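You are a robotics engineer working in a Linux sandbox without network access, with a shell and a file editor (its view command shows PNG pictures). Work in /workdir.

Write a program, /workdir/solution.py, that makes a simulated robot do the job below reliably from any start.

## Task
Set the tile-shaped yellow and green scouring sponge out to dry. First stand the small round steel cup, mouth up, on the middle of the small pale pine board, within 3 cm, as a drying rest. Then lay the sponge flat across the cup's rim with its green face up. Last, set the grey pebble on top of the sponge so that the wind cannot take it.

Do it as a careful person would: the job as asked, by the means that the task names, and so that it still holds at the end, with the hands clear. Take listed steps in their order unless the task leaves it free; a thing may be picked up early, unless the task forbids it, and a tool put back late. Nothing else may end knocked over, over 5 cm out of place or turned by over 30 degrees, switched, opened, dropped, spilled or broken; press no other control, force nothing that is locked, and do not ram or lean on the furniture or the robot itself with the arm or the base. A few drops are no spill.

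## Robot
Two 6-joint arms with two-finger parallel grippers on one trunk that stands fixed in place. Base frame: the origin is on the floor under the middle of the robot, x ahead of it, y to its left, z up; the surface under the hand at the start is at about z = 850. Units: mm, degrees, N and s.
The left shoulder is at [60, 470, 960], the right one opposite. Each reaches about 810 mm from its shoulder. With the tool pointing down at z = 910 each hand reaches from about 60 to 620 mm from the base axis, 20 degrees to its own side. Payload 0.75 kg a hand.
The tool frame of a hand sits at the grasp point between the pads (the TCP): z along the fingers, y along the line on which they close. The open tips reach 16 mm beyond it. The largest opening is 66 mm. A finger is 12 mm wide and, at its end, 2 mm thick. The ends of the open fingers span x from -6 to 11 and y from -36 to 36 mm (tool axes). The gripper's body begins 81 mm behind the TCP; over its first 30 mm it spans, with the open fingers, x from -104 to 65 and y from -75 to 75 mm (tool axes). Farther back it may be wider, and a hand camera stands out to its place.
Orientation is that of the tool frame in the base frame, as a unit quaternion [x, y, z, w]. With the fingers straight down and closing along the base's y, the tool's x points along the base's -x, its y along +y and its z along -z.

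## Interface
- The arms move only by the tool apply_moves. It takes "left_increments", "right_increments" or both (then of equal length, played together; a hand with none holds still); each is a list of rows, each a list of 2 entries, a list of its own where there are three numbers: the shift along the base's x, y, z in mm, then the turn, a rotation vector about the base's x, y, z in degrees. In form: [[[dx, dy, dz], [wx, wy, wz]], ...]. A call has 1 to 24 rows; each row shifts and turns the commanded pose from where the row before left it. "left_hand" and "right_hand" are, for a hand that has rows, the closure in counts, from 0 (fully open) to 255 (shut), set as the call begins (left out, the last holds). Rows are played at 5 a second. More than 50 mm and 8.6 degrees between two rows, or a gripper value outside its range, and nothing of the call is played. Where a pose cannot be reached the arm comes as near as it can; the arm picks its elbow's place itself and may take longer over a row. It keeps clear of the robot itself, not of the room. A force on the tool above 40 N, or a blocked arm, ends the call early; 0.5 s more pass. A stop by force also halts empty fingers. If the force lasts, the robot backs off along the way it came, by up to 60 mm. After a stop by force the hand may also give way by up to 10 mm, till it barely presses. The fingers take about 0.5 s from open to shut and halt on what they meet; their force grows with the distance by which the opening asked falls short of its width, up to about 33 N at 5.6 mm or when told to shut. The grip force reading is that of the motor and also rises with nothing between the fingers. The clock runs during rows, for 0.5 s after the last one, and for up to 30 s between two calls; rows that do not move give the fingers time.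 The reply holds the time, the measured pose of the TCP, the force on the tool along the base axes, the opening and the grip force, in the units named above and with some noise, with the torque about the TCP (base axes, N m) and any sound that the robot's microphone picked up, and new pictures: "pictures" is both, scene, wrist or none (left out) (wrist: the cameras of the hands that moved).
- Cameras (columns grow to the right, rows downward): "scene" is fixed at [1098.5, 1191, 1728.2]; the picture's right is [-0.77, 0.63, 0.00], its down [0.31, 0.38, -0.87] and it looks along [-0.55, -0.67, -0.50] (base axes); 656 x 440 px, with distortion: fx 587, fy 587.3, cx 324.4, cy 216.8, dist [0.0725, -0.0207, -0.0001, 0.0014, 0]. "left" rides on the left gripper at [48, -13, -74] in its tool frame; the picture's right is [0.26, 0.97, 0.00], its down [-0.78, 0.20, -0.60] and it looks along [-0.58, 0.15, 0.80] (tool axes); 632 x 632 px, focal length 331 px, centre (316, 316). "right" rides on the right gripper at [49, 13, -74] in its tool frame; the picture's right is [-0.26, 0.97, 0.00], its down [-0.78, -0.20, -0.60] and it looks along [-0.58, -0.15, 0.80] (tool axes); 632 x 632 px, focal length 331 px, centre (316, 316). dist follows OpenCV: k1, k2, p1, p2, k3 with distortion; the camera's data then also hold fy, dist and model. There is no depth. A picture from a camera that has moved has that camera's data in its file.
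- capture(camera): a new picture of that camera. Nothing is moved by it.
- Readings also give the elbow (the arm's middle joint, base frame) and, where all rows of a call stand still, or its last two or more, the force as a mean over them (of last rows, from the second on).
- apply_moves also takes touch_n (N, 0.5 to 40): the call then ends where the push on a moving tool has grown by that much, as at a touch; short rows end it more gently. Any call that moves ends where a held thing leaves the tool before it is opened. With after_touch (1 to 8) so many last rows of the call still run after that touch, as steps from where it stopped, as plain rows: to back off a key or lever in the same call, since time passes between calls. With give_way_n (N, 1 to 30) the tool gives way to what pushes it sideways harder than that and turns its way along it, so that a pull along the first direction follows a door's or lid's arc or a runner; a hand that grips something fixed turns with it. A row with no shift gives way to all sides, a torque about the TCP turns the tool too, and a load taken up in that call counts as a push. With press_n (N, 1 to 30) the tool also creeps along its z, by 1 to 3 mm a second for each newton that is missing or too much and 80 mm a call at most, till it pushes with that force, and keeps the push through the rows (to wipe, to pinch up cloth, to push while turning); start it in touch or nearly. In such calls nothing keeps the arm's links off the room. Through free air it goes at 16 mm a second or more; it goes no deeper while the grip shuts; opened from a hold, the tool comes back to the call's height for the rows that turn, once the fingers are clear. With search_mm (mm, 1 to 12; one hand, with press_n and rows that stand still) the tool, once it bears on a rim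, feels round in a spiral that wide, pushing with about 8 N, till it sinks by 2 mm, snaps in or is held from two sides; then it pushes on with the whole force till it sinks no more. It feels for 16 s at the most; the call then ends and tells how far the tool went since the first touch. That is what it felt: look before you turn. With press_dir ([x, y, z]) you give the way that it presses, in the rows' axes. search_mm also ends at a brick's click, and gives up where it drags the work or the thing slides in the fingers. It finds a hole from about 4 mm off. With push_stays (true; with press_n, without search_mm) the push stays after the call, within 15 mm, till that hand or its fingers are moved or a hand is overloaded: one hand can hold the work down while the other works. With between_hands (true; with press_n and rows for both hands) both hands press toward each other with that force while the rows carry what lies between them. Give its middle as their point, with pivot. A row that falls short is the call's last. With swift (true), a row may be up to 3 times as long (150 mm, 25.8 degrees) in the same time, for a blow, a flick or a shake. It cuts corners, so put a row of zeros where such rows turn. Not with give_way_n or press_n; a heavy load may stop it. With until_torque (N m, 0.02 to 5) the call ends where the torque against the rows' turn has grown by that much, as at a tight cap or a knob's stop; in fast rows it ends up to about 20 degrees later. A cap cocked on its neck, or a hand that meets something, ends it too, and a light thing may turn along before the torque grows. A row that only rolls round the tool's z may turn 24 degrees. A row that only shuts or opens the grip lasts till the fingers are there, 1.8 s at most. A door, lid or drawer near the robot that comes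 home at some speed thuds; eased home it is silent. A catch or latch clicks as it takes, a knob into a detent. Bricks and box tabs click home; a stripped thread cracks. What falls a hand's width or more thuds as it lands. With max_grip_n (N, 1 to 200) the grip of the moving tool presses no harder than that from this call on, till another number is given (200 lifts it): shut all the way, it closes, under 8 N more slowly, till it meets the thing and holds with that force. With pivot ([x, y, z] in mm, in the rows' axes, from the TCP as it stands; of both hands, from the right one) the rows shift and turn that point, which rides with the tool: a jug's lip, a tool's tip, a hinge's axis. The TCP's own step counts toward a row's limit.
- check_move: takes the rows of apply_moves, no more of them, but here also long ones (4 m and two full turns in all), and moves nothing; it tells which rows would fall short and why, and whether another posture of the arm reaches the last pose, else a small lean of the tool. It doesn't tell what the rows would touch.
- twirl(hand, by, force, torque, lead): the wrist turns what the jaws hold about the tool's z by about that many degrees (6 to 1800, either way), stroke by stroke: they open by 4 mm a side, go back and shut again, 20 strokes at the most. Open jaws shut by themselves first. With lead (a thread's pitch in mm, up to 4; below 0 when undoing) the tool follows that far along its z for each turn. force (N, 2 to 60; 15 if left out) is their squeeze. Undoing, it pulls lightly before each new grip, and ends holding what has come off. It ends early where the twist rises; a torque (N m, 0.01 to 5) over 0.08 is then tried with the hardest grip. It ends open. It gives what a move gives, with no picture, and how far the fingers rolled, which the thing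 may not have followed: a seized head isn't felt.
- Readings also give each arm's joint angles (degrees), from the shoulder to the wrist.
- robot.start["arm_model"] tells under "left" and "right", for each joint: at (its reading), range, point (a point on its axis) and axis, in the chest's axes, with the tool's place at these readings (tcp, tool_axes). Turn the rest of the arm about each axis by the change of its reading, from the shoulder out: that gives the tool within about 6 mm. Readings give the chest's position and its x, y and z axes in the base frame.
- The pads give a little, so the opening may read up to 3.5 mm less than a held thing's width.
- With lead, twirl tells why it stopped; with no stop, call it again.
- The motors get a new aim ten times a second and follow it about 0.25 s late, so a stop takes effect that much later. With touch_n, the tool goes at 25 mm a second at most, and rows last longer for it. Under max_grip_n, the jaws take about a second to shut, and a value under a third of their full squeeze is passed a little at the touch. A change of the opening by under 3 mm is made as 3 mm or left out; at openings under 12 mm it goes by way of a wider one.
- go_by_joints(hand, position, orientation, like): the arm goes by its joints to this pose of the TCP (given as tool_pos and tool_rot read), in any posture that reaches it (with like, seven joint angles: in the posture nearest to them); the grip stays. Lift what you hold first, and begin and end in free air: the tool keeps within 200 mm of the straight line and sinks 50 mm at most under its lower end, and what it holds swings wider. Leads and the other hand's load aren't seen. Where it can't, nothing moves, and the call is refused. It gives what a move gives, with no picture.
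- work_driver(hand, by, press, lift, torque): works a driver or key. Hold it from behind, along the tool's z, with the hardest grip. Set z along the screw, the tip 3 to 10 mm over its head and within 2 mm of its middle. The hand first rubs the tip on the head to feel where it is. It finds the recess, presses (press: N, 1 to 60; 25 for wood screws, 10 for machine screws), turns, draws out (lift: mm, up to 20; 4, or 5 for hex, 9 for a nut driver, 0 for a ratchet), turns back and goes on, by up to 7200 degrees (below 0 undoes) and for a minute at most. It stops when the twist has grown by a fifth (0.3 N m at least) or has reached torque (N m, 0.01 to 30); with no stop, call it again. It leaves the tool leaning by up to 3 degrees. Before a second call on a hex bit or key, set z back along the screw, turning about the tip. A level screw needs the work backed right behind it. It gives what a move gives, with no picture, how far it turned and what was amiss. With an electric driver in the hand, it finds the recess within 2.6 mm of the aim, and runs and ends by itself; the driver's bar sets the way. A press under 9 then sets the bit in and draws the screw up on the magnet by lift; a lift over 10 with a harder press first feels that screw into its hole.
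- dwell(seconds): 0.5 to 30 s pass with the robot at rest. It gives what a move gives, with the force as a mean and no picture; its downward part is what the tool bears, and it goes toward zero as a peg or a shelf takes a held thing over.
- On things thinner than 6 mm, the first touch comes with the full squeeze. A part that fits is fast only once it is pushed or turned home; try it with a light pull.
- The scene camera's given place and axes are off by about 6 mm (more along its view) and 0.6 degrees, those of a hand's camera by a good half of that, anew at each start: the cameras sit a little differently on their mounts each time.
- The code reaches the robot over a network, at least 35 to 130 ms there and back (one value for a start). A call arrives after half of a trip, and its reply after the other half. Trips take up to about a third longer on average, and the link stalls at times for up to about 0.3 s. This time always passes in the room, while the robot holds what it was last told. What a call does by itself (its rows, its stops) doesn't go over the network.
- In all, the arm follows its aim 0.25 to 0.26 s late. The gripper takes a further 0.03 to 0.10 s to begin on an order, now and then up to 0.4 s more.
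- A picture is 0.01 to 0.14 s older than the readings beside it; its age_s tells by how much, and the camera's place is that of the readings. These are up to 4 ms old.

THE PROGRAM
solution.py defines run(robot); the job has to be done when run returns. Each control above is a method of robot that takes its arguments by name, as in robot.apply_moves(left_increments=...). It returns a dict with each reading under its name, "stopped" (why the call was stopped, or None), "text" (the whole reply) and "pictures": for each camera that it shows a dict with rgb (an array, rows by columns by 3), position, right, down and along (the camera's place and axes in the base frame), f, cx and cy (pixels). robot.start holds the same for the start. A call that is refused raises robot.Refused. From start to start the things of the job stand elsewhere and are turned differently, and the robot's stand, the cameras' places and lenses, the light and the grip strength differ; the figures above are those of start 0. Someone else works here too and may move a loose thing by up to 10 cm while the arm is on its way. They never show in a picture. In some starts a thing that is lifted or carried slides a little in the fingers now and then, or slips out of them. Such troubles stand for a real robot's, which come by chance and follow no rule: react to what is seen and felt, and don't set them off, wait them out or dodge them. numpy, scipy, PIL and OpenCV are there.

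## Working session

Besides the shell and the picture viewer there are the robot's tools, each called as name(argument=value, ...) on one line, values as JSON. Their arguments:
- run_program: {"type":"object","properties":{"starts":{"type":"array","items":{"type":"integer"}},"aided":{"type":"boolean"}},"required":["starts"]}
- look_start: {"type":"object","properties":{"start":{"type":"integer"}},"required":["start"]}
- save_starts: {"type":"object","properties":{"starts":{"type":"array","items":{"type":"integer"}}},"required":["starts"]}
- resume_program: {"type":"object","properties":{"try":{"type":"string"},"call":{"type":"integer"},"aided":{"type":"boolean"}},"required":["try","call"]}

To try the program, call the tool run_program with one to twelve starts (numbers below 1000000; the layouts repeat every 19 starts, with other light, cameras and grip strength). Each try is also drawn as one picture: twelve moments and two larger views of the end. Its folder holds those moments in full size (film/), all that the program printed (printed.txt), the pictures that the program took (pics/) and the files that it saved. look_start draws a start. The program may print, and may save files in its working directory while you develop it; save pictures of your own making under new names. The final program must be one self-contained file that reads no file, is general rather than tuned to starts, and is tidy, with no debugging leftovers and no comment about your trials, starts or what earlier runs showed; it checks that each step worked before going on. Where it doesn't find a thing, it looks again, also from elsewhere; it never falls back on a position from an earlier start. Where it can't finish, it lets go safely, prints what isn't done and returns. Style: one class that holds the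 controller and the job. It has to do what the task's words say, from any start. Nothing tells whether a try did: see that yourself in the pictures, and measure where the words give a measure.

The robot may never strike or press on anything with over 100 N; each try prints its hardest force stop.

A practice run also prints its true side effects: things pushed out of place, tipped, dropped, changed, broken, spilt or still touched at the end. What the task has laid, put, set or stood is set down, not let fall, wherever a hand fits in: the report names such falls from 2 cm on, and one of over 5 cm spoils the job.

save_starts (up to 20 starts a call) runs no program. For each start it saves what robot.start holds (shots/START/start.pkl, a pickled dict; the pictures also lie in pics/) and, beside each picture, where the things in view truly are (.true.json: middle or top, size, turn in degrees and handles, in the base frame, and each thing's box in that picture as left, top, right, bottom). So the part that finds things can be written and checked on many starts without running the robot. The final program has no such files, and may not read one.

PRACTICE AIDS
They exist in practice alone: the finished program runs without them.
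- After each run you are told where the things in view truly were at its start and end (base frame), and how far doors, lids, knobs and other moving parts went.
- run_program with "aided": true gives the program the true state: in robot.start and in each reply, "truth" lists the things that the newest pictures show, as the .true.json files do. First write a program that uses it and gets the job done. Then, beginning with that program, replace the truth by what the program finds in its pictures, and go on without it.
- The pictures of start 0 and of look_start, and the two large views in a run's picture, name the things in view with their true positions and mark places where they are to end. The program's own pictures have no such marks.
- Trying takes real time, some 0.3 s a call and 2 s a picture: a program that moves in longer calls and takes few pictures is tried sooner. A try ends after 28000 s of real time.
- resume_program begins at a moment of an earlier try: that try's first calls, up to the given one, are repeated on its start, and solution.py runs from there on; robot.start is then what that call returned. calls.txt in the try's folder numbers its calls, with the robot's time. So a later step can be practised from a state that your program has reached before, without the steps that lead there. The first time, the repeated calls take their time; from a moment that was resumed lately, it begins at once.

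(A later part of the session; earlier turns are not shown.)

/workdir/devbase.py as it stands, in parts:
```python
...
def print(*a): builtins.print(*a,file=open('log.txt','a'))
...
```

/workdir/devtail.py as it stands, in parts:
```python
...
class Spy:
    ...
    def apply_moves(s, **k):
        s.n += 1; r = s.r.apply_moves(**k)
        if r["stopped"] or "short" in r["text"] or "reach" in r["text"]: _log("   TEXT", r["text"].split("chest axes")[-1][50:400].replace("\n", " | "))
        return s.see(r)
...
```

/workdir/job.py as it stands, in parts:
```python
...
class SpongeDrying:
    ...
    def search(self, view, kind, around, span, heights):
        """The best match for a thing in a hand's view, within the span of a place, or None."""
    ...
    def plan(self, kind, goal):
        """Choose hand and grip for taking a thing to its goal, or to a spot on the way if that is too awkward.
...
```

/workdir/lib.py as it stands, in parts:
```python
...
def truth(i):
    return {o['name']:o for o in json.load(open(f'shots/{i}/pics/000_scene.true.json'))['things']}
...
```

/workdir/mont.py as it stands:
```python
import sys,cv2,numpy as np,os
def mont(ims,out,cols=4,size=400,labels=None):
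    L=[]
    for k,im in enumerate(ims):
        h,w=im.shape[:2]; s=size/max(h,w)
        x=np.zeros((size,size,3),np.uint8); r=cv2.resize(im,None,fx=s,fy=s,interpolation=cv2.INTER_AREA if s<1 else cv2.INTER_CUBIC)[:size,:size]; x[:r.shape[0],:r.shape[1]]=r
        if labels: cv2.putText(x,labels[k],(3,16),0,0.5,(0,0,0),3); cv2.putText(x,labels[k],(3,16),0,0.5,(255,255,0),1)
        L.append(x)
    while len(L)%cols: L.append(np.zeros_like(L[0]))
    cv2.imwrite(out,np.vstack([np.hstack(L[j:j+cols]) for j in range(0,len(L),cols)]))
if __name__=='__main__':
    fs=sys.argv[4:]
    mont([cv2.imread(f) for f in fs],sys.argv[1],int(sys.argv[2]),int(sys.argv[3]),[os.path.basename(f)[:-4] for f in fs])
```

```bash
cd /workdir && awk '/PLAN.*pebble/{f=1} f' runs/016_start110/log.txt | sed -e "s/array//g; s/'//g" | cut -c1-175 | head -90
```

```text
#103 t=145.3 PLAN {cost: 7.4, kind: pebble, hand: left, tilt: 35, side: 0, take: 280.0, put: -54.4, spot: None}
      #104 l by [ 118.4 -522.7  -61.7] at [ 436.7  201.1 1008. ] lag [ 0.7  0.2 -3.4] w 65.7 q5 [2.0, 87.0]
      #105 l by [  3.   -2.1 -15.5] at [440.8 198.8 992.3] lag [-0.4  0.3 -3.2] w 65.7 q5 [1.8, 87.7]
#106 search pebble [455.7 171.1 863.6] sc 0.99 slant 0.2 yaw 98 -true [-4.3 -4.9 -3.9]
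#106 t=153.8 PLAN {cost: 7.4, kind: pebble, hand: left, tilt: 35, side: 0, take: 278.3, put: -54.4, spot: None}
      #107 l by [ 11.1  -1.6 -32.5] at [452.3 195.3 953.7] lag [-0.8  2.2  2.9] w 65.7 q5 [36.1, 57.9]
#108 follow pebble [469.1 170.9 869.5] sc 0.86 slant 0.6 yaw 101 -true [ 9.1 -5.1  2. ]
      #109 l by [ 16.6 -23.1 -20. ] at [466.6 175.4 936.1] lag [ 1.4 -1.   0.5] w 65.7 q5 [40.4, 53.2]
#110 follow pebble [469.3 176.  871.6] sc 0.71 slant 0.5 yaw 98 -true [ 9.3 -0.   4.1]
      #111 l by [  2.5   1.9 -10. ] at [469.  175.6 928.7] lag [ 1.5  0.7 -2.1] w 65.7 q5 [40.5, 52.7]
      #112 l by [ 0.1  1.7 -6.7] at [470.8 175.9 924.9] lag [-0.2  2.1 -5.1] w 65.7 q5 [40.6, 52.1]
      #113 l by [-1.7  1.4 -5. ] at [470.  178.  919.5] lag [-1.2  1.3 -4.7] w 65.7 q5 [41.2, 51.6]
      #114 l by [-0.9 -0.7 -4. ] at [468.9 178.3 916.1] lag [-1.   0.3 -5.3] w 65.7 q5 [41.6, 51.3]
      #115 l by [ 0.2 -1.  -2.3] at [469.2 178.3 913.1] lag [-1.1 -0.7 -4.6] w 65.7 q5 [41.7, 51.0]
#115 lowered, over goal [ 0.1  1.  -0.7]
#116 follow pebble [467.2 180.1 873.9] sc 0.69 slant 0.9 yaw 97 -true [7.2 4.1 6.4]
      #117 l by [ -2.1   3.1 -14.9] at [468.1 180.  898.7] lag [-2.2  0.8 -5.1] w 65.7 q5 [43.0, 49.3]
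      #118 l by [-1.   1.4 -8.4] at [467.1 180.4 890.9] lag [-2.2  1.8 -5.7] w 65.7 q5 [43.8, 48.3]
      #119 l by [-0.   1.  -4.9] at [467.1 182.  886.2] lag [-2.3  1.3 -5.8] w 65.7 q5 [43.8, 47.7]
      #120 l by [-0.  -0.6 -4. ] at [466.5 182.3 882.7] lag [-1.7  0.4 -6.3] w 65.7 q5 [44.8, 47.5]
      #121 l by [ 0.6 -0.9 -2.6] at [466.8 182.3 878.9] lag [-1.4 -0.4 -5.2] w 65.7 q5 [45.0, 47.2]
#121 lowered, over goal [-0.3  0.9 -1.2]
#123 fingers left 48.6 F 19.9
   TEXT 0]] | stopped in row 5 (left hand): the held thing left the tool; the commanded pose is now the measured one
#124 TROUBLE RuntimeError: the pebble slipped out of the fingers
#125 fingers left 30.0 F 0.0
      #126 l by [ 0.  0. 57.] at [463.4 182.7 954.1] lag [ 0.1  0.9 13.9] w 30.0 q5 [36.7, 59.5]
      #127 l by [ 0.   0.  22.7] at [464.5 182.6 976.1] lag [-1.   1.  14.6] w 30.0 q5 [35.5, 62.6]
      #128 l by [-144.5  537.4  108.9] at [ 320.3  717.1 1103.6] lag [-1.3  3.9 -4. ] w 30.0 q5 [2.4, 97.2]
      #129 l by [ -0.3   2.9 -33.6] at [ 320.7  722.1 1075.1] lag [-2.   1.8 -9.1] w 30.0 q5 [1.9, 93.8]
#130 fingers left 66.1 F 0.1
      #131 r by [113.  400.3 -32.1] at [ 414.4 -123.8 1044.6] lag [-2.   5.2  3.1] w 66.1 q5 [0.0, 86.4]
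#132 follow sponge [448.4 -73.5 921. ] sc 1.00 slant 1.2 yaw 46 -true [ 1.9 -1.  -5. ]
      #133 r by [-114.4 -396.2   40.4] at [ 304.7 -516.  1087. ] lag [-6.7  1.2  1.1] w 66.1 q5 [-0.2, 96.3]
      #134 r by [ -4.7  -4.  -17. ] at [ 297.5 -518.6 1069.9] lag [-4.2 -0.2  1.2] w 66.1 q5 [-0.3, 93.3]
#135 STEPS 2 board [452.6 -83.  865. ] {cup: ([448., -72., 892.]), sponge: ([448., -73., 921.]), pebble: ([461., 186., 868.])} shift [12.6 -0.5  0. ] cup-board [-3.1  8.4 23.7
   TRUE cup-board [-1.   9.  30.5] sponge-cup [-0.5  0.5 30.5] pebble-sponge [ 10.5 255.5 -58.5]
#135 t=195.8 PLAN {cost: 6.3, kind: pebble, hand: left, tilt: 35, side: 0, take: 300.0, put: -54.4, spot: None}
      #136 l by [ 116.8 -518.8  -64.9] at [ 437.6  204.3 1002.5] lag [-3.   0.9 -4.1] w 66.1 q5 [2.1, 87.0]
#137 search pebble [453.5 178.1 863.1] sc 0.99 slant 0.1 yaw 98 -true [-3.5 -4.9 -4.4]
#137 t=203.1 PLAN {cost: 7.4, kind: pebble, hand: left, tilt: 35, side: 0, take: 278.1, put: -54.4, spot: None}
      #138 l by [ 12.2  -0.1 -43.2] at [449.4 202.9 961.5] lag [-2.6  2.1 -6.2] w 66.1 q5 [36.5, 58.3]
#139 follow pebble [468.3 174.4 868.3] sc 0.69 slant 0.6 yaw 96 -true [11.3 -8.6  0.8]
      #140 l by [ 18.7 -27.2 -29. ] at [464.1 181.5 930.5] lag [ 1.4 -3.7 -4.3] w 66.1 q5 [40.4, 54.1]
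      #141 l by [ 4.  -5.8  0. ] at [467.2 174.3 930.8] lag [ 2.3 -2.2 -4.6] w 66.1 q5 [40.3, 52.4]
#142 follow pebble [467.3 182.4 871.3] sc 0.67 slant 0.5 yaw 98 -true [10.3 -0.6  3.8]
      #143 l by [-0.1  9.5 -7.8] at [472.3 180.8 928.6] lag [ -2.9   0.7 -10.2] w 66.1 q5 [41.0, 52.5]
      #144 l by [-5.2  3.  -6.8] at [466.3 183.5 920.9] lag [-2.1  1.  -9.3] w 66.1 q5 [41.1, 52.3]
      #145 l by [ 0.8  0.3 -4. ] at [466.6 183.9 918.2] lag [ -1.6   0.8 -10.6] w 66.1 q5 [41.8, 51.9]
      #146 l by [ 0.5 -0.1 -4. ] at [467.3 183.9 913.7] lag [ -1.7   0.7 -10.1] w 66.1 q5 [42.0, 51.5]
#146 lowered, over goal [0.2 0.1 0.2]
#147 follow pebble [465.9 186.9 873.1] sc 0.69 slant 0.7 yaw 96 -true [8.9 3.9 5.6]
      #148 l by [ -1.6   4.3 -15.5] at [465.7 187.3 898.1] lag [ -1.7   1.6 -10. ] w 66.1 q5 [43.0, 49.3]
      #149 l by [-0.   0.9 -8.4] at [465.  187.9 890.6] lag [ -1.    1.9 -10.9] w 66.1 q5 [44.3, 48.3]
      #150 l by [ 0.7  0.3 -5.1] at [466.  188.8 884.5] lag [-1.3  1.4 -9.9] w 66.1 q5 [45.4, 48.1]
      #151 l by [-0.3 -0.6 -4. ] at [467.5 188.6 881. ] lag [ -3.1   1.  -10.4] w 66.1 q5 [45.4, 47.2]
      #152 l by [-1.8 -0.4 -1.7] at [466.  189.1 877.8] lag [-3.5  0.1 -8.8] w 66.1 q5 [44.9, 47.2]
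#152 lowered, over goal [ 0.3  0.9 -1.5]
#154 fingers left 48.3 F 19.7
      #155 l by [ 0.   0.  51.3] at [460.4 191.2 906.6] lag [ 1.2 -2.8 13.6] w 48.3 q5 [40.4, 53.3]
   TEXT 0]] | stopped in row 8 (left hand): the held thing left the tool; the commanded pose is now the measured one
#156 TROUBLE RuntimeError: the pebble slipped out of the fingers
#157 fingers left 30.0 F 0.1
      #158 l by [ 0.  0. 57.] at [462.2 101.2 965.9] lag [-1.   0.7 17.7] w 30.0 q5 [30.8, 49.1]
      #159 l by [-1.   0.7  5.7] at [460.7 102.3 971.7] lag [-0.5  0.3 17.6] w 30.0 q5 [30.4, 49.8]
      #160 l by [0.  0.  4.3] at [461.1 102.4 976.3] lag [-0.9  0.2 17.3] w 30.0 q5 [30.1, 50.5]
      #161 l by [-141.1  617.6  108.7] at [ 320.   717.3 1110.6] lag [-0.9  2.9 -8.3] w 30.0 q5 [2.4, 98.9]
      #162 l by [  0.    2.7 -40.6] at [ 320.   721.9 1073.1] lag [ -0.9   1.  -11.4] w 30.0 q5 [2.2, 93.4]
#163 fingers left 66.1 F 0.0
      #164 r by [120.  399.4 -22.3] at [ 415.9 -120.2 1046.6] lag [-4.3  0.8  2.7] w 66.1 q5 [0.0, 86.9]
      #165 r by [ -0.1   0.9 -13.5] at [ 415.4 -118.8 1035.9] lag [-3.9  0.3 -0.1] w 66.1 q5 [0.0, 84.9]
#166 follow sponge [448.2 -73.5 921.5] sc 1.00 slant 1.1 yaw 46 -true [ 1.7 -1.  -4.5]
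      #167 r by [-115.4 -401.2   49.1] at [ 303.9 -520.6 1078. ] lag [-7.8  0.9  6.9] w 66.1 q5 [-0.3, 95.0]
#168 STEPS 2 board [452.6 -83.  865. ] {cup: ([448., -72., 892.]), sponge: ([448., -73., 921.]), pebble: ([455., 159., 868.])} shift [12.6 -0.5  0. ] cup-board [-3.1  8.4 23.7
   TRUE cup-board [-1.   9.  30.5] sponge-cup [-0.5  0.5 30.5] pebble-sponge [  0.5 229.5 -58.5]
#168 t=248.3 PLAN {cost: 6.2, kind: pebble, hand: left, tilt: 35, side: 0, take: 300.0, put: -54.4, spot: None}
      #169 l by [ 112.  -544.9  -62.4] at [ 433.6  178.  1003.7] lag [-3.   0.6 -7.6] w 66.1 q5 [2.2, 88.9]
#170 search pebble [442.5 152.4 863.1] sc 0.97 slant 0.1 yaw 125 -true [-4.5 -4.6 -4.4]
#170 t=255.7 PLAN {cost: 8.1, kind: pebble, hand: left, tilt: 35, side: 0, take: 290.3, put: -54.4, spot: None}
      #171 l by [ -0.3  -0.9 -44.4] at [432.5 176.  950.8] lag [-2.1  1.7  1. ] w 66.1 q5 [33.0, 47.1]
#172 follow pebble [455.5 156.4 870.1] sc 0.83 slant 0.7 yaw 117 -true [ 8.5 -0.6  2.6]
      #173 l by [ 22.6 -18.4 -16.5] at [452.6 162.  942.5] lag [ 0.3 -2.7 -7.3] w 66.1 q5 [36.9, 42.5]
      #174 l by [ 2.5 -4.4 -8.2] at [454.  157.4 934.9] lag [ 1.4 -2.4 -7.9] w 66.1 q5 [37.1, 42.5]
#175 follow pebble [455.9 159.2 871. ] sc 0.79 slant 0.2 yaw 120 -true [8.9 2.2 3.5]
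      #176 l by [ 1.4  3.1 -9.8] at [457.6 157.4 930.6] lag [ -0.8   0.6 -13.4] w 66.1 q5 [37.5, 41.6]
      #177 l by [-2.2  3.1 -7.8] at [457.4 159.7 924.1] lag [ -2.8   1.4 -14.7] w 66.1 q5 [37.6, 41.5]
      #178 l by [-2.   0.8 -4.9] at [456.4 161.3 918.6] lag [ -3.8   0.5 -14.1] w 66.1 q5 [38.1, 40.9]
      #179 l by [-1.  -0.8 -4. ] at [455.  160.7 914.7] lag [ -3.4   0.3 -14.2] w 66.1 q5 [39.0, 40.6]
      #180 l by [ 0.4 -0.2 -1.5] at [455.2 160.3 912.6] lag [ -3.2   0.5 -13.6] w 66.1 q5 [39.4, 40.0]
#180 lowered, over goal [-0.2 -0.2 -0.6]
```

```bash
cd /workdir && cat > g1.py <<'E'
# every pebble grip: tilt, last sighting error, width, outcome
import sys,glob,re
for d in sorted(sum([glob.glob(f'runs/{p}*') for p in sys.argv[1].split(',')],[])):
    L=[l.rstrip() for l in open(d+'/log.txt')]; plan=None; errs=[]
    for i,l in enumerate(L):
        m=re.search(r"PLAN .*'kind': '(\w+)', 'hand': '(\w+)', 'tilt': (\d+).*'take': ([-\d.]+)",l)
        if m: plan=m.groups(); errs=[]
        m=re.search(r"follow pebble \[(.*?)\] sc ([\d.]+).*yaw (\d+) -true \[(.*)\]",l)
        if m: errs.append(m)
        m=re.search(r"fingers (\w+) ([\d.]+) F ([\d.]+)",l)
        if m and plan and plan[0]=='pebble' and float(m[3])>5 and errs:
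            out='ok'
            for j,x in enumerate(L[i+1:]):
                if 'TROUBLE' in x: out=f'{x[-38:]} after {j}'; break
                if 'fingers' in x: break
            over=[x for x in L[:i] if 'lowered' in x][-1].split('goal')[1]
            print(d[5:].replace('start',''),plan[1][0],'tilt',plan[2],'dyaw',round((float(plan[3])-int(errs[-1][3])+90)%180-90),'z',[float(e[1].split()[2]) for e in errs][:4],'sc',errs[-1][2],'w',m[2],'F',m[3],over,out)
E
python3 g1.py 009,010,015,016 | cut -c1-170
```

```text
009_0 l tilt 35 dyaw 8 z [866.5, 868.2, 869.4] sc 0.88 w 48.8 F 22.9  [-0.2  0.  -0.5] ok
009_1 l tilt 45 dyaw 2 z [871.2, 870.9, 872.2, 872.1] sc 0.89 w 48.0 F 22.9  [ 0.9  0.8 -0.4] ok
009_14 r tilt 30 dyaw 20 z [866.3, 866.4, 867.0] sc 0.89 w 49.3 F 22.8  [0.6 0.  0.1] ok
009_16 r tilt 35 dyaw 7 z [863.3, 863.3, 862.7] sc 0.94 w 48.4 F 22.9  [-0.9 -1.4  0.5] ok
009_17 l tilt 15 dyaw -14 z [871.8, 870.3, 867.9] sc 0.93 w 49.2 F 23.2  [0.7 1.4 0.5] ok
009_17 r tilt 40 dyaw -36 z [858.0, 858.5, 858.6] sc 0.96 w 47.7 F 22.8  [-0.4  0.2 -1.5] ok
009_3 l tilt 45 dyaw -21 z [863.5, 863.0, 864.4] sc 0.89 w 48.7 F 23.9  [-0.5 -1.5  0.7] ok
009_4 l tilt 30 dyaw 5 z [862.4, 863.1, 863.7] sc 1.00 w 48.3 F 21.3  [0.3 0.1 0.1] ok
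009_7 r tilt 30 dyaw -1 z [857.4, 858.8, 858.9] sc 0.99 w 47.9 F 24.2  [-0.1 -0.4  0.1]  the pebble slipped out of the fingers after 1
009_7 r tilt 30 dyaw 1 z [856.2, 858.3, 859.2] sc 0.93 w 48.9 F 23.8  [ 0.  -0.7  0. ] ok
010_13 l tilt 40 dyaw 23 z [862.3, 863.7, 865.3] sc 0.90 w 50.1 F 25.2  [0.2 0.1 0.8] ok
010_15 l tilt 40 dyaw 2 z [869.5, 871.2, 873.8, 874.3] sc 0.79 w 47.9 F 22.7  [0.3 0.1 0.2] ok
010_21 l tilt 45 dyaw 5 z [869.4, 870.3, 870.9] sc 0.86 w 47.9 F 23.2  [1.  0.3 0.8] ok
010_5 l tilt 30 dyaw 9 z [865.3, 866.9, 865.5] sc 0.92 w 48.7 F 23.1  [ 0.2 -0.1 -0.4] ok
010_6 l tilt 40 dyaw 22 z [865.2, 864.5, 863.7] sc 0.97 w 50.0 F 23.3  [-0.4  0.1  0.3] ok
010_8 r tilt 40 dyaw 2 z [860.6, 860.9, 860.9] sc 0.99 w 48.9 F 25.1  [ 1.2 -0.3 -0.4] ok
015_10 l tilt 40 dyaw 13 z [867.8, 867.2, 866.4] sc 0.83 w 47.9 F 23.2  [ 0.4 -0.  -0.3] ok
015_11 l tilt 35 dyaw -3 z [864.2, 863.9, 862.3] sc 0.92 w 49.0 F 25.8  [-0.1 -0.3 -0.3] ok
015_18 l tilt 40 dyaw -1 z [863.8, 866.7, 867.4] sc 0.94 w 47.9 F 22.8  [0.2 0.5 0.9] ok
015_28 l tilt 15 dyaw 8 z [859.1, 859.7, 861.1] sc 0.81 w 47.7 F 23.3  [ 0.2  0.8 -0. ] ok
015_31 l tilt 15 dyaw 5 z [862.8, 862.3, 862.3] sc 0.99 w 48.1 F 25.4  [-0.   0.2 -1.1]  the pebble slipped out of the fingers after 1
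015_31 l tilt 15 dyaw 3 z [862.8, 862.1, 862.0] sc 0.97 w 48.6 F 24.6  [-0.2  0.1 -0.1] ok
015_31 r tilt 40 dyaw 3 z [866.4, 866.8, 866.7] sc 0.93 w 47.8 F 23.9  [-0.8 -0.2 -2.4] ok
016_100 l tilt 30 dyaw 8 z [863.9, 866.0, 865.2] sc 0.96 w 48.8 F 23.0  [-0.2 -0.2 -0.2] ok
016_101 l tilt 40 dyaw 12 z [872.1, 872.2, 868.8] sc 0.90 w 48.5 F 22.8  [-0.6 -0.6 -1.1] ok
016_102 r tilt 30 dyaw -2 z [858.1, 858.7, 859.2] sc 0.96 w 47.7 F 22.5  [ 1.  -0.5  0.8] ok
016_103 r tilt 40 dyaw -3 z [859.8, 860.3, 860.8] sc 0.99 w 49.0 F 23.1  [ 0.3  0.6 -0.6] ok
016_104 l tilt 15 dyaw 8 z [860.5, 860.2, 862.3] sc 0.85 w 47.6 F 22.6  [0.2 1.1 1. ] ok
016_105 l tilt 40 dyaw 6 z [870.8, 869.2, 867.5] sc 0.92 w 48.2 F 22.4  [ 0.8 -1.  -0.3] ok
016_106 l tilt 30 dyaw 8 z [861.5, 861.6, 862.5] sc 0.86 w 48.5 F 22.7  [ 0.1 -0.3 -0.5] ok
016_107 l tilt 15 dyaw 9 z [861.8, 860.8, 861.3] sc 1.00 w 48.2 F 26.5  [-0.3  1.3  0.5] ok
016_107 r tilt 35 dyaw -2 z [867.0, 866.9, 867.9] sc 0.88 w 48.5 F 27.0  [ 0.1 -1.3 -2.4]  the pebble slipped out of the fingers after 1
016_108 l tilt 40 dyaw 25 z [863.7, 864.9, 866.8] sc 0.79 w 49.2 F 20.7  [-0.3  0.4 -1.8] ok
016_109 r tilt 30 dyaw 24 z [866.3, 865.8, 866.1] sc 0.94 w 49.0 F 22.8  [-1.  -0.5  0.3] ok
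016_110 l tilt 35 dyaw 1 z [869.5, 871.6, 873.9] sc 0.69 w 48.6 F 19.9  [-0.3  0.9 -1.2]  the pebble slipped out of the fingers after 1
016_110 l tilt 35 dyaw 2 z [868.3, 871.3, 873.1] sc 0.69 w 48.3 F 19.7  [ 0.3  0.9 -1.5]  the pebble slipped out of the fingers after 2
016_110 l tilt 35 dyaw -10 z [870.1, 871.0, 871.8] sc 0.92 w 49.4 F 19.7  [-0.2  0.8 -1.4]  the pebble slipped out of the fingers after 2
016_110 l tilt 35 dyaw -33 z [860.9, 862.6, 865.6] sc 0.68 w 36.5 F 20.1  [-0.1  0.3  2. ]  the pebble slipped out of the fingers after 1
016_110 l tilt 35 dyaw -8 z [868.3, 867.1, 867.4] sc 0.97 w 46.0 F 19.5  [-0.4  0.1 -1.2]  the pebble slipped out of the fingers after 3
016_111 r tilt 45 dyaw 11 z [862.9, 863.3, 863.6] sc 0.88 w 47.5 F 22.4  [-0.2 -1.6 -1.8] commanded pose is now the measured one after 3
016_111 r tilt 45 dyaw 10 z [864.4, 863.4, 863.5] sc 0.92 w 48.0 F 22.3  [ 1.6 -0.6  1.1]  the pebble slipped out of the fingers after 1
016_111 r tilt 45 dyaw 20 z [865.8, 865.1, 864.9] sc 0.86 w 47.8 F 22.6  [ 0.7 -0.5 -2.1] commanded pose is now the measured one after 3
```

```bash
cd /workdir && python3 show.py 016_start110 106 175 390; ls runs/016_start110 runs/016_start110/film; grep -i -B1 -A3 "weight" runs/016_start110/printed.txt | head; python3 -c "
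from lib import *
print(truth(0)['cloth weight'])"
```

```text
runs/016_start110:
calls.txt
film
film.png
log.txt
pics
printed.txt
solution.py
views.pkl

runs/016_start110/film:
00_0s.png
01_21s.png
02_53s.png
03_77s.png
04_96s.png
05_120s.png
06_162s.png
07_196s.png
08_243s.png
09_292s.png
10_376s.png
11_407s.png
{'name': 'cloth weight', 'centre': [379.0, 233.0, 867.0], 'size': [60.0, 50.0, 35.0], 'yaw': 81.0, 'tilt': 0, 'foot_top_z': [850.0, 885.0], 'box': [294, 275, 315, 293]}
```

View /workdir/pics/a.png

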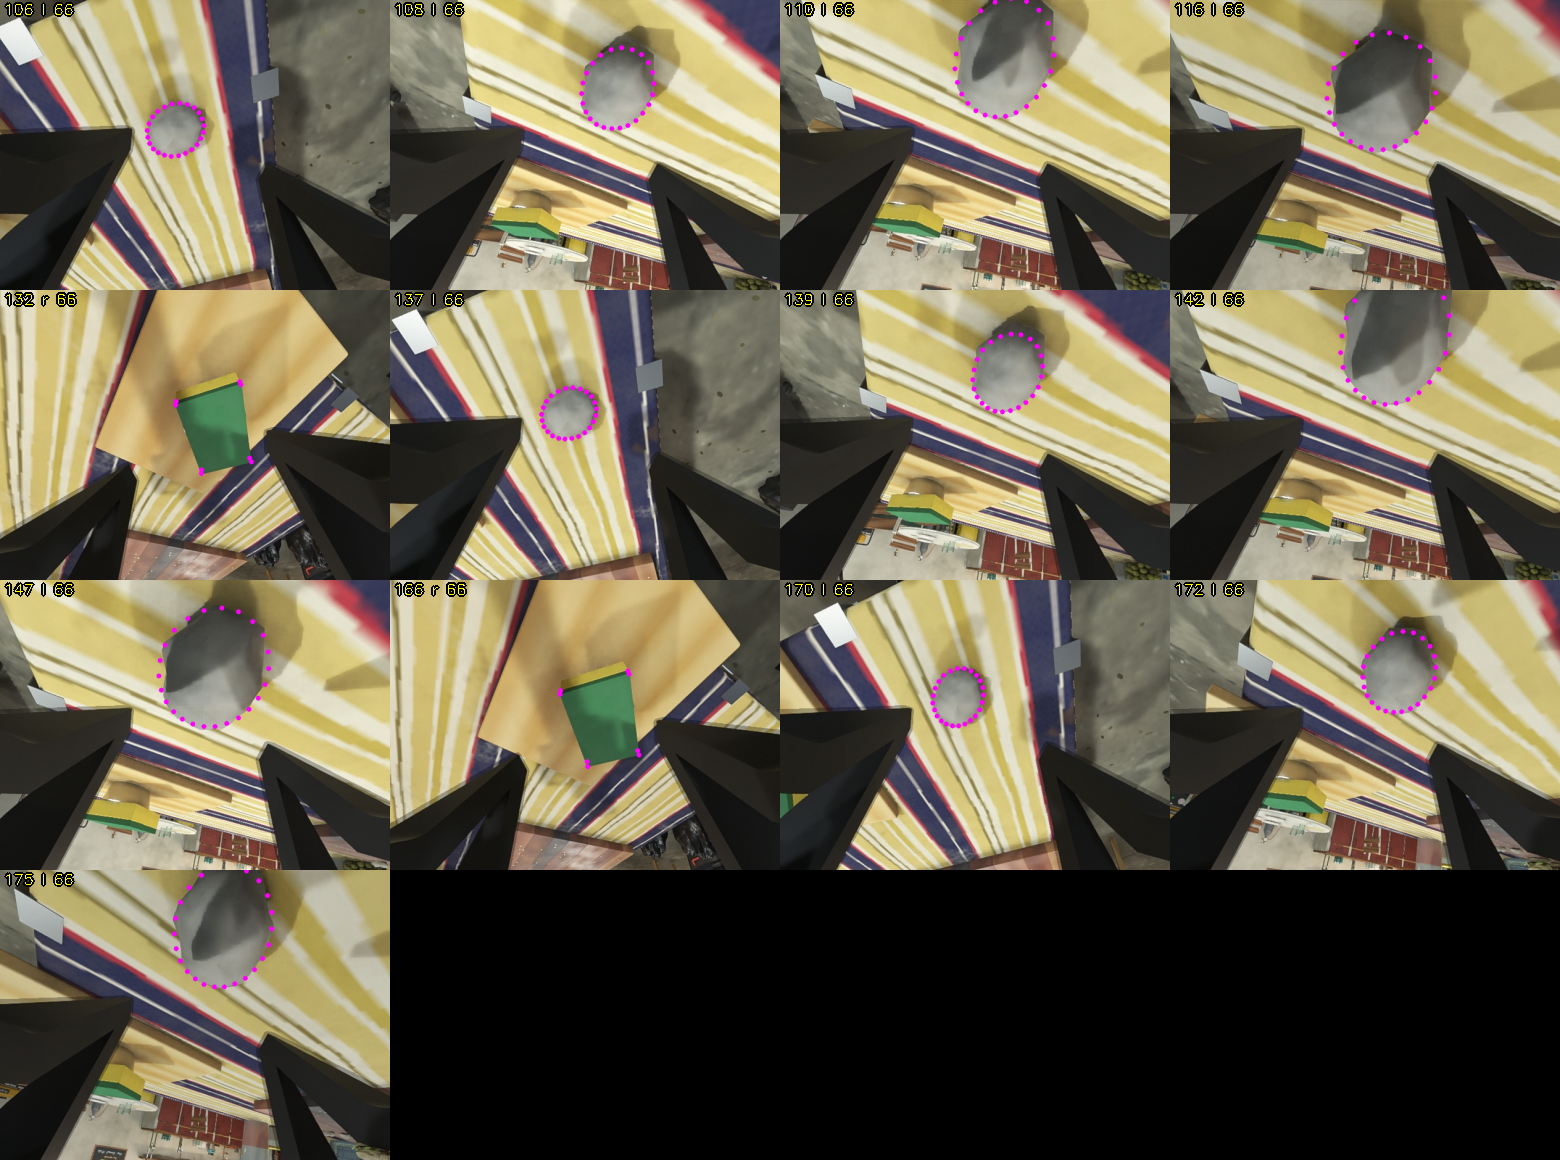

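```bash
cd /workdir && sed -n 118,128p runs/016_start110/calls.txt | cut -c1-260; cp solution.py sol_dev.py; cat > solution.py <<'E'
import numpy as np
def run(robot):
    H='left'
    def show(tag,r):
        t=[o for o in r.get('truth') or [] if o['name']=='cloth weight']
        print(tag,r['time'],r[H+'_tool_pos'],'w',r[H+'_grip_width'],'F',r[H+'_grasp_force'],r['stopped'] and r['stopped'][:70],t and (t[0]['centre'],t[0]['yaw'],t[0]['tilt']))
    def mv(rows,**k): return robot.apply_moves(**{H+'_increments':rows},**k)
    Z=[[0,0,0],[0,0,0]]
    show('before',mv([Z],pictures='wrist'))
    show('grip',mv([Z]*8,max_grip_n=25,pictures='wrist',**{H+'_hand':255}))
    for i in range(7):
        show('up',mv([[[0,0,4],[0,0,0]]]*2+[Z],pictures='wrist'))
    show('wait',mv([Z]*10,pictures='wrist'))
E
```

```text
118 167.7 s apply_moves
119 168.7 s apply_moves
120 169.7 s apply_moves
121 170.7 s apply_moves
122 172.4 s apply_moves
123 173.8 s apply_moves
124 175.9 s apply_moves
125 177.5 s apply_moves
126 178.7 s apply_moves
127 179.8 s apply_moves
128 184.4 s apply_moves
```

resume_program(try="016_start110", call=121, aided=true)

```text
start 110: the program ran to its end; ended at 185 s after 10 calls; force stops 0; side effects: table weight is still touched; picture: runs/017_start110/film.png
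truly, at the start (base frame, mm): pastry ring middle [579.0, 121.0, 865.0], turned 48.0 degrees; pine board middle [448.0, -82.0, 857.0], turned 85.0 degrees; scouring sponge middle [577.0, -297.0, 865.0]; cloth weight middle [460.0, 176.0, 867.0], turned -84.0 degrees
truly, at the end (base frame, mm): pastry ring middle [447.0, -73.0, 880.0], turned 20.0 degrees; pine board middle [448.0, -82.0, 857.0], turned 85.0 degrees; scouring sponge middle [447.0, -72.0, 911.0]; cloth weight middle [456.0, 177.0, 897.0], turned -85.0 degrees
before 171.6 [466.5, 182.3, 878.6] w 65.7 F 0.2 None ([460.0, 176.0, 867.0], -84.0, 0)
grip 174.1 [467.3, 181.9, 878.4] w 48.6 F 20.3 None ([460.0, 175.0, 868.0], -84.0, 0)
up 175.3 [465.9, 182.2, 878.3] w 48.6 F 20.4 None ([458.0, 176.0, 868.0], -84.0, 1)
up 176.5 [463.4, 183.3, 878.7] w 48.6 F 20.5 None ([456.0, 177.0, 868.0], -84.0, 2)
up 177.8 [462.4, 183.8, 879.9] w 48.6 F 20.3 None ([455.0, 178.0, 869.0], -84.0, 3)
up 179.0 [462.1, 183.7, 887.7] w 48.3 F 19.7 None ([454.0, 179.0, 871.0], -85.0, 0)
up 180.3 [462.7, 183.0, 895.7] w 48.3 F 19.3 None ([455.0, 178.0, 879.0], -84.0, 0)
up 181.5 [462.1, 182.6, 903.9] w 48.3 F 20.0 None ([454.0, 177.0, 887.0], -85.0, 0)
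up 182.7 [462.4, 182.7, 912.3] w 48.3 F 19.7 None ([455.0, 178.0, 895.0], -85.0, 0)
wait 185.4 [463.2, 182.4, 913.8] w 48.3 F 19.8 None ([456.0, 177.0, 897.0], -85.0, 0)
```

```bash
cd /workdir && cat > v1.py <<'E'
import sys,glob,cv2,numpy as np
fs=sorted(glob.glob(f'runs/{sys.argv[1]}/pics/*_{sys.argv[2]}.png'))[int(sys.argv[3]) if len(sys.argv)>3 else 0:]
ims=[]
for f in fs[:10]:
    im=cv2.resize(cv2.imread(f)[100:480,130:510],(310,310),interpolation=cv2.INTER_AREA); cv2.putText(im,f.split('/')[-1][:3],(3,14),0,.5,(0,0,255),2)
    for y in range(50,310,50): cv2.line(im,(0,y),(310,y),(0,255,0),1)
    ims.append(im)
while len(ims)%5: ims.append(ims[0]*0)
cv2.imwrite('pics/a.png',np.vstack([np.hstack(ims[j:j+5]) for j in range(0,len(ims),5)]))
E
python3 v1.py 017_start110 left -10
```

```text
(no output)
```

View /workdir/pics/a.png

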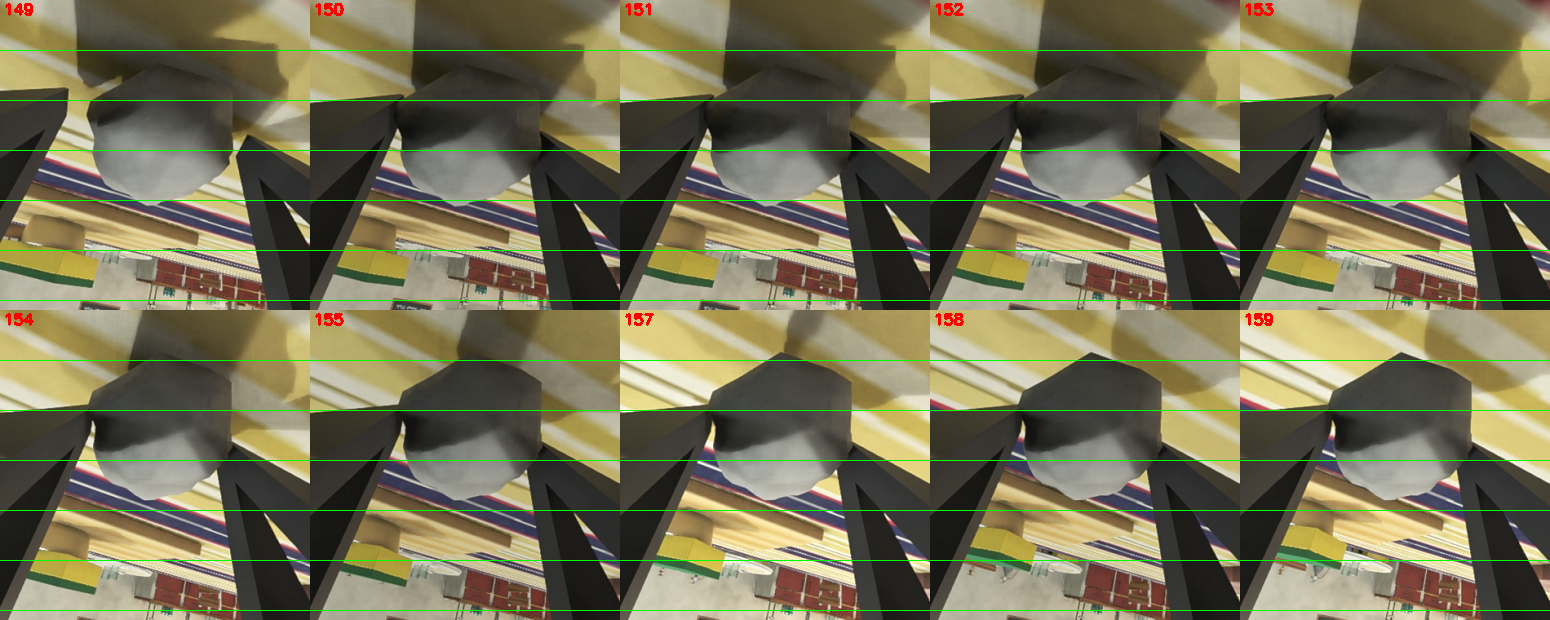

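```bash
cd /workdir && cat > solution.py <<'E'
import numpy as np
def run(robot):
    H='left'
    def show(tag,r):
        t=[o for o in r.get('truth') or [] if o['name']=='cloth weight']
        print(tag,r['time'],r[H+'_tool_pos'],r[H+'_wrist_force'],'w',r[H+'_grip_width'],'F',r[H+'_grasp_force'],r['stopped'] and r['stopped'][:70],t and (t[0]['centre'],t[0]['yaw'],t[0]['tilt']))
    def mv(rows,**k): return robot.apply_moves(**{H+'_increments':rows},**k)
    Z=[[0,0,0],[0,0,0]]
    show('before',mv([Z],pictures='wrist'))
    for i in range(7):
        show('down',mv([[[0,0,-3],[0,0,0]]]+[Z]*2,pictures='wrist'))
    show('back',mv([[[0,0,9],[0,0,0]]]+[Z]*2,pictures='wrist'))
    show('grip',mv([Z]*8,max_grip_n=25,pictures='wrist',**{H+'_hand':255}))
    for i in range(8):
        show('up',mv([[[0,0,4],[0,0,0]]]*2+[Z],pictures='wrist'))
    show('wait',mv([Z]*10,pictures='wrist'))
E
```

```text
(no output)
```

resume_program(try="016_start110", call=121, aided=true)

```text
start 110: the program ran to its end; ended at 197 s after 19 calls; force stops 0; side effects: table weight is still touched; picture: runs/018_start110/film.png
truly, at the start (base frame, mm): pastry ring middle [579.0, 121.0, 865.0], turned 48.0 degrees; pine board middle [448.0, -82.0, 857.0], turned 85.0 degrees; scouring sponge middle [577.0, -297.0, 865.0]; cloth weight middle [460.0, 176.0, 867.0], turned -84.0 degrees
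truly, at the end (base frame, mm): pastry ring middle [447.0, -73.0, 880.0], turned 20.0 degrees; pine board middle [448.0, -82.0, 857.0], turned 85.0 degrees; scouring sponge middle [447.0, -72.0, 911.0]; cloth weight middle [456.0, 179.0, 900.0], turned -85.0 degrees
before 171.6 [466.5, 182.3, 878.6] [1.6, 0.0, 5.1] w 65.7 F 0.2 None ([460.0, 176.0, 867.0], -84.0, 0)
down 172.9 [467.4, 182.0, 877.3] [1.5, 0.6, 7.8] w 65.4 F 0.1 None ([460.0, 176.0, 867.0], -84.0, 0)
down 174.1 [467.9, 181.9, 877.2] [-1.6, 2.9, 11.0] w 65.0 F 0.1 None ([460.0, 176.0, 867.0], -84.0, 0)
down 175.3 [468.3, 182.1, 877.0] [1.9, 3.1, 14.1] w 64.2 F 0.0 None ([460.0, 176.0, 867.0], -84.0, 0)
down 176.5 [468.7, 182.1, 876.9] [-6.0, 7.9, 17.4] w 63.8 F 0.0 None ([460.0, 176.0, 867.0], -84.0, 0)
down 177.8 [469.2, 182.4, 877.0] [-4.2, 6.8, 20.8] w 63.1 F 0.0 None ([460.0, 176.0, 867.0], -84.0, 0)
down 179.0 [470.1, 182.0, 876.6] [-5.4, 9.9, 23.7] w 62.7 F 0.1 None ([460.0, 176.0, 867.0], -84.0, 0)
down 180.3 [470.6, 181.9, 876.4] [-9.1, 11.2, 25.8] w 62.7 F 0.1 None ([460.0, 176.0, 867.0], -84.0, 0)
back 181.5 [469.7, 181.8, 876.6] [-10.8, 8.1, 13.2] w 63.8 F 0.1 None ([460.0, 176.0, 867.0], -84.0, 0)
grip 183.9 [472.1, 182.5, 876.4] [-4.3, 5.3, 11.4] w 47.5 F 20.2 None ([464.0, 177.0, 868.0], -85.0, 1)
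up 185.2 [471.3, 182.8, 876.6] [-2.1, 1.4, 3.4] w 47.5 F 19.9 None ([464.0, 177.0, 868.0], -85.0, 1)
up 186.4 [468.5, 183.7, 876.6] [1.1, -0.8, -0.4] w 47.5 F 19.8 None ([461.0, 178.0, 868.0], -85.0, 2)
up 187.6 [465.4, 184.7, 877.2] [-0.8, 1.5, -4.8] w 47.5 F 20.4 None ([458.0, 179.0, 869.0], -85.0, 3)
up 188.9 [461.7, 185.1, 877.8] [-3.9, 1.3, -9.4] w 47.5 F 20.2 None ([454.0, 180.0, 869.0], -85.0, 5)
up 190.1 [461.6, 184.7, 884.1] [-2.2, 1.3, -10.0] w 47.5 F 19.8 None ([454.0, 180.0, 875.0], -85.0, 5)
up 191.3 [461.7, 184.6, 890.5] [-2.4, 1.9, -11.3] w 47.5 F 20.2 None ([455.0, 180.0, 882.0], -85.0, 5)
up 192.6 [461.7, 184.3, 898.5] [-1.6, 0.4, -9.8] w 47.5 F 19.8 None ([455.0, 180.0, 890.0], -85.0, 5)
up 193.8 [462.0, 184.1, 907.8] [-2.4, 1.5, -10.3] w 47.5 F 20.1 None ([455.0, 179.0, 899.0], -85.0, 5)
wait 196.5 [462.2, 183.7, 909.1] [-2.1, 1.4, -8.7] w 47.5 F 19.8 None ([456.0, 179.0, 900.0], -85.0, 5)
```

```bash
cd /workdir && ls runs/018_start110/pics | grep left.png | tail -19 | tr '\n' ' '; python3 - <<'E'
import glob,cv2,numpy as np
fs=sorted(glob.glob('/workdir/runs/018_start110/pics/*_left.png'))[-19:]
ims=[]
for f in [fs[0],fs[3],fs[9]]:
    im=cv2.imread(f)[60:480,100:520]; im=(255*(im/255.)**.6).astype(np.uint8); ims.append(cv2.resize(im,(525,525)))
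cv2.imwrite('/workdir/pics/a.png',np.hstack(ims))
E
```

```text
149_left.png 150_left.png 151_left.png 152_left.png 153_left.png 154_left.png 155_left.png 157_left.png 158_left.png 159_left.png 160_left.png 161_left.png 162_left.png 163_left.png 165_left.png 166_left.png 167_left.png 168_left.png 169_left.png 
```

View /workdir/pics/a.png

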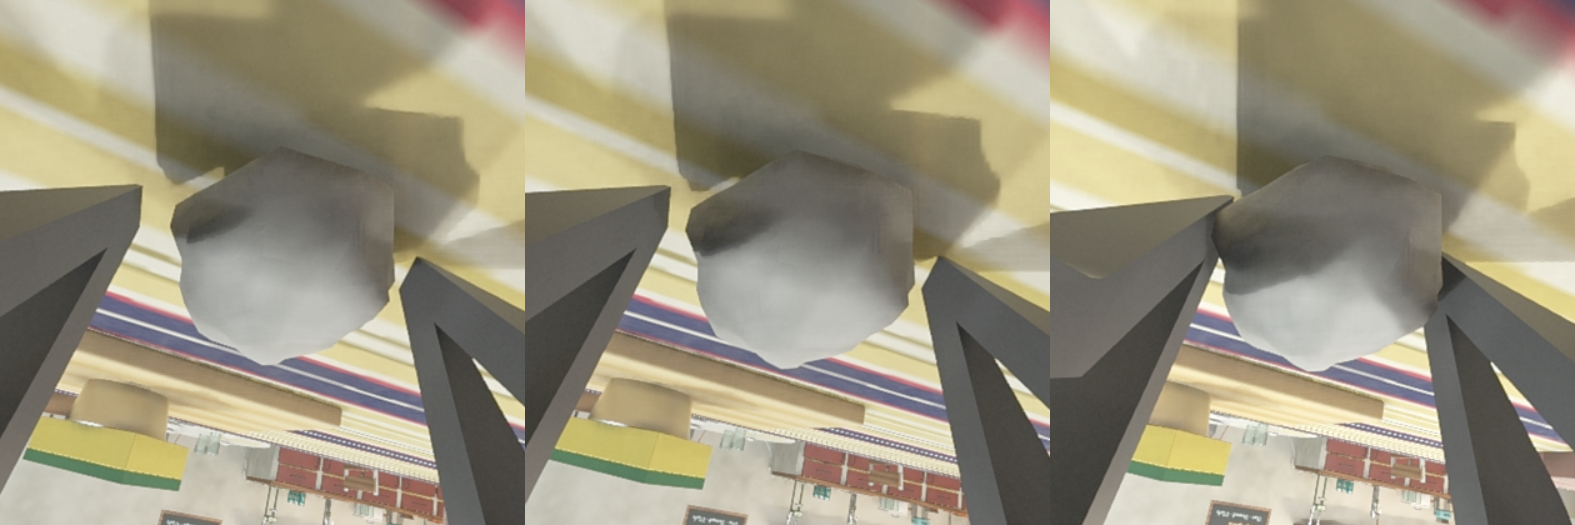

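```bash
cd /workdir && cat > solution.py <<'E'
import numpy as np
np.set_printoptions(suppress=True,precision=1)
def run(robot):
    H='left'; S={}
    def mv(rows,**k):
        r=robot.apply_moves(**{H+'_increments':[[list(map(float,d)),[0,0,0]] for d in rows]},**k); S.update(r)
        for o in r.get('truth') or []:
            if o['name']=='cloth weight': S['p']=np.array(o['centre'],float); S['yt']=(o['yaw'],o['tilt'])
        return r
    tcp=lambda:np.array(S[H+'_tool_pos'])
    Z=np.zeros(3)
    def ease(d,n,**k):
        p=np.linspace(0,1,n+1); return mv([d*s for s in np.r_[np.diff(p*p*(3-2*p)),0]],**k)
    mv([Z],pictures='wrist'); rel=tcp()-S['p']; ahead=np.array([np.cos(np.radians(278)),np.sin(np.radians(278)),0])
    for off,force in [(0,200),(0,25),(-10,25),(-10,200),(-10,25),(0,25),(-16,25),(-10,200),(0,200),(6,25)]:
        goal=np.r_[S['p'][:2],867]+rel+ahead*off
        for _ in range(8):
            d=goal-tcp()
            if np.abs(d).max()<1: break
            d[2]=max(d[2]*.7,-15) if d[2]<-5 else d[2]
            ease(d,3)
        mv([Z]*9,max_grip_n=force,pictures='wrist',**{H+'_hand':255}); a=S['p']-tcp(); w=S[H+'_grip_width']; yt=S['yt']
        r=ease(np.array([0,0,51.]),5); mv([Z]*5,pictures='wrist')
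        print(off,force,'F',S[H+'_grasp_force'],'w',w,S[H+'_grip_width'],'rel',a,'->',S['p']-tcp(),yt,S['yt'],'z',S['p'][2],bool(r['stopped']))
        if S[H+'_grip_width']>30:
            for _ in range(12):
                if S['p'][2]<869.5: break
                ease(np.array([0,0,-max(4,.6*(S['p'][2]-868))]),3,pictures='wrist')
        mv([Z]*6,max_grip_n=200,pictures='wrist',**{H+'_hand':0})
E
```

```text
(no output)
```

resume_program(try="016_start110", call=121, aided=true)

```text
start 110: the program ran to its end; ended at 383 s after 131 calls; force stops 0; side effects: none; picture: runs/019_start110/film.png
truly, at the start (base frame, mm): pastry ring middle [579.0, 121.0, 865.0], turned 48.0 degrees; pine board middle [448.0, -82.0, 857.0], turned 85.0 degrees; scouring sponge middle [577.0, -297.0, 865.0]; cloth weight middle [460.0, 176.0, 867.0], turned -84.0 degrees
truly, at the end (base frame, mm): pastry ring middle [447.0, -73.0, 880.0], turned 20.0 degrees; pine board middle [448.0, -82.0, 857.0], turned 85.0 degrees; scouring sponge middle [447.0, -72.0, 911.0]; cloth weight middle [462.0, 175.0, 867.0], turned -89.0 degrees
0 200 F 20.1 w 48.6 48.6 rel [ -7.3  -6.9 -10.3] -> [ -6.4  -5.9 -10.8] (-84.0, 0) (-84.0, 2) z 898.0 False
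0 25 F 19.7 w 48.3 48.3 rel [-6.9 -6.8 -9.1] -> [-5.9 -6.1 -9.7] (-84.0, 0) (-84.0, 2) z 902.0 False
-10 25 F 19.7 w 48.6 48.6 rel [ -6.  -15.2 -10.2] -> [ -4.6 -14.9 -10.9] (-84.0, 0) (-84.0, 2) z 900.0 False
-10 200 F 20.4 w 48.6 48.6 rel [ -5.1 -17.6  -9.6] -> [ -3.3 -17.  -10.2] (-84.0, 1) (-83.0, 2) z 906.0 False
-10 25 F 20.1 w 48.6 48.6 rel [ -5.3 -16.3 -10.8] -> [ -4.  -16.4 -11.4] (-84.0, 0) (-84.0, 2) z 900.0 False
0 25 F 19.6 w 48.6 48.6 rel [ -7.   -7.1 -10.5] -> [ -6.2  -6.5 -11.2] (-84.0, 0) (-84.0, 2) z 900.0 False
-16 25 F 20.1 w 44.1 44.1 rel [ -3.5 -23.8 -12.6] -> [ -2.1 -23.9 -13.3] (-93.0, 1) (-93.0, 1) z 898.0 False
-10 200 F 15.3 w 47.1 0.0 rel [ -5.6 -15.4  -9.5] -> [ -7.4  -3.6 -44.6] (-94.0, 0) (-97.0, 0) z 867.0 True
0 200 F 13.7 w 48.3 0.0 rel [ -7.3  -7.2 -10. ] -> [ -3.5  -9.1 -44.2] (-98.0, 0) (-90.0, 0) z 867.0 True
6 25 F 20.0 w 47.5 47.5 rel [ -9.  -1. -10.] -> [ -7.6  -0.4 -10.1] (-89.0, 1) (-89.0, 3) z 899.0 False
```

```bash
cd /workdir && cat > solution.py <<'E'
import numpy as np
np.set_printoptions(suppress=True,precision=1)
def run(robot):
    H='left'; S={}
    def mv(rows,**k):
        r=robot.apply_moves(**{H+'_increments':[[list(map(float,d)),[0,0,0]] for d in rows]},**k); S.update(r)
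        for o in r.get('truth') or []:
            if o['name']=='cloth weight': S['p']=np.array(o['centre'],float); S['yt']=(o['yaw'],o['tilt'])
        return r
    tcp=lambda:np.array(S[H+'_tool_pos'])
    Z=np.zeros(3)
    def ease(d,n,**k):
        p=np.linspace(0,1,n+1); return mv([np.array(d)*s for s in np.r_[np.diff(p*p*(3-2*p)),0]],**k)
    mv([Z],pictures='wrist'); rel=tcp()-S['p']; ahead=np.array([np.cos(np.radians(278)),np.sin(np.radians(278)),0])
    for off,dz in [(0,0),(-7,-1.5)]*7:
        goal=np.r_[S['p'][:2],867]+rel+ahead*off+[0,0,dz]
        for _ in range(6):
            d=goal-tcp()
            if np.abs(d).max()<1.2: break
            d[2]=max(d[2]*.7,-15) if d[2]<-5 else d[2]
            ease(d,3)
        mv([Z]*9,max_grip_n=25,pictures='wrist',**{H+'_hand':255}); a=S['p']-tcp()
        out=f"{off} t={S['time']:.0f} w{S[H+'_grip_width']} yaw{S['yt'][0]:.0f}"
        for d,n in (([0,0,45],5),([0,-60,0],6),([0,60,0],6),([0,-60,0],6),([0,60,0],6)):
            r=ease(d,n,pictures='wrist'); e=S['p']-tcp()-a
            out+=f" | dz{e[2]:.0f} w{S[H+'_grip_width']:.1f} F{S[H+'_grasp_force']:.0f}"+(' '+r['stopped'][11:16] if r['stopped'] else '')
            if S[H+'_grip_width']<30: break
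        print(out)
        if S[H+'_grip_width']>30:
            for _ in range(12):
                if S['p'][2]<869.5: break
                ease(np.array([0,0,-max(5,.7*(S['p'][2]-868))]),3,pictures='wrist')
        mv([Z]*6,max_grip_n=200,pictures='wrist',**{H+'_hand':0})
E
```

```text
(no output)
```

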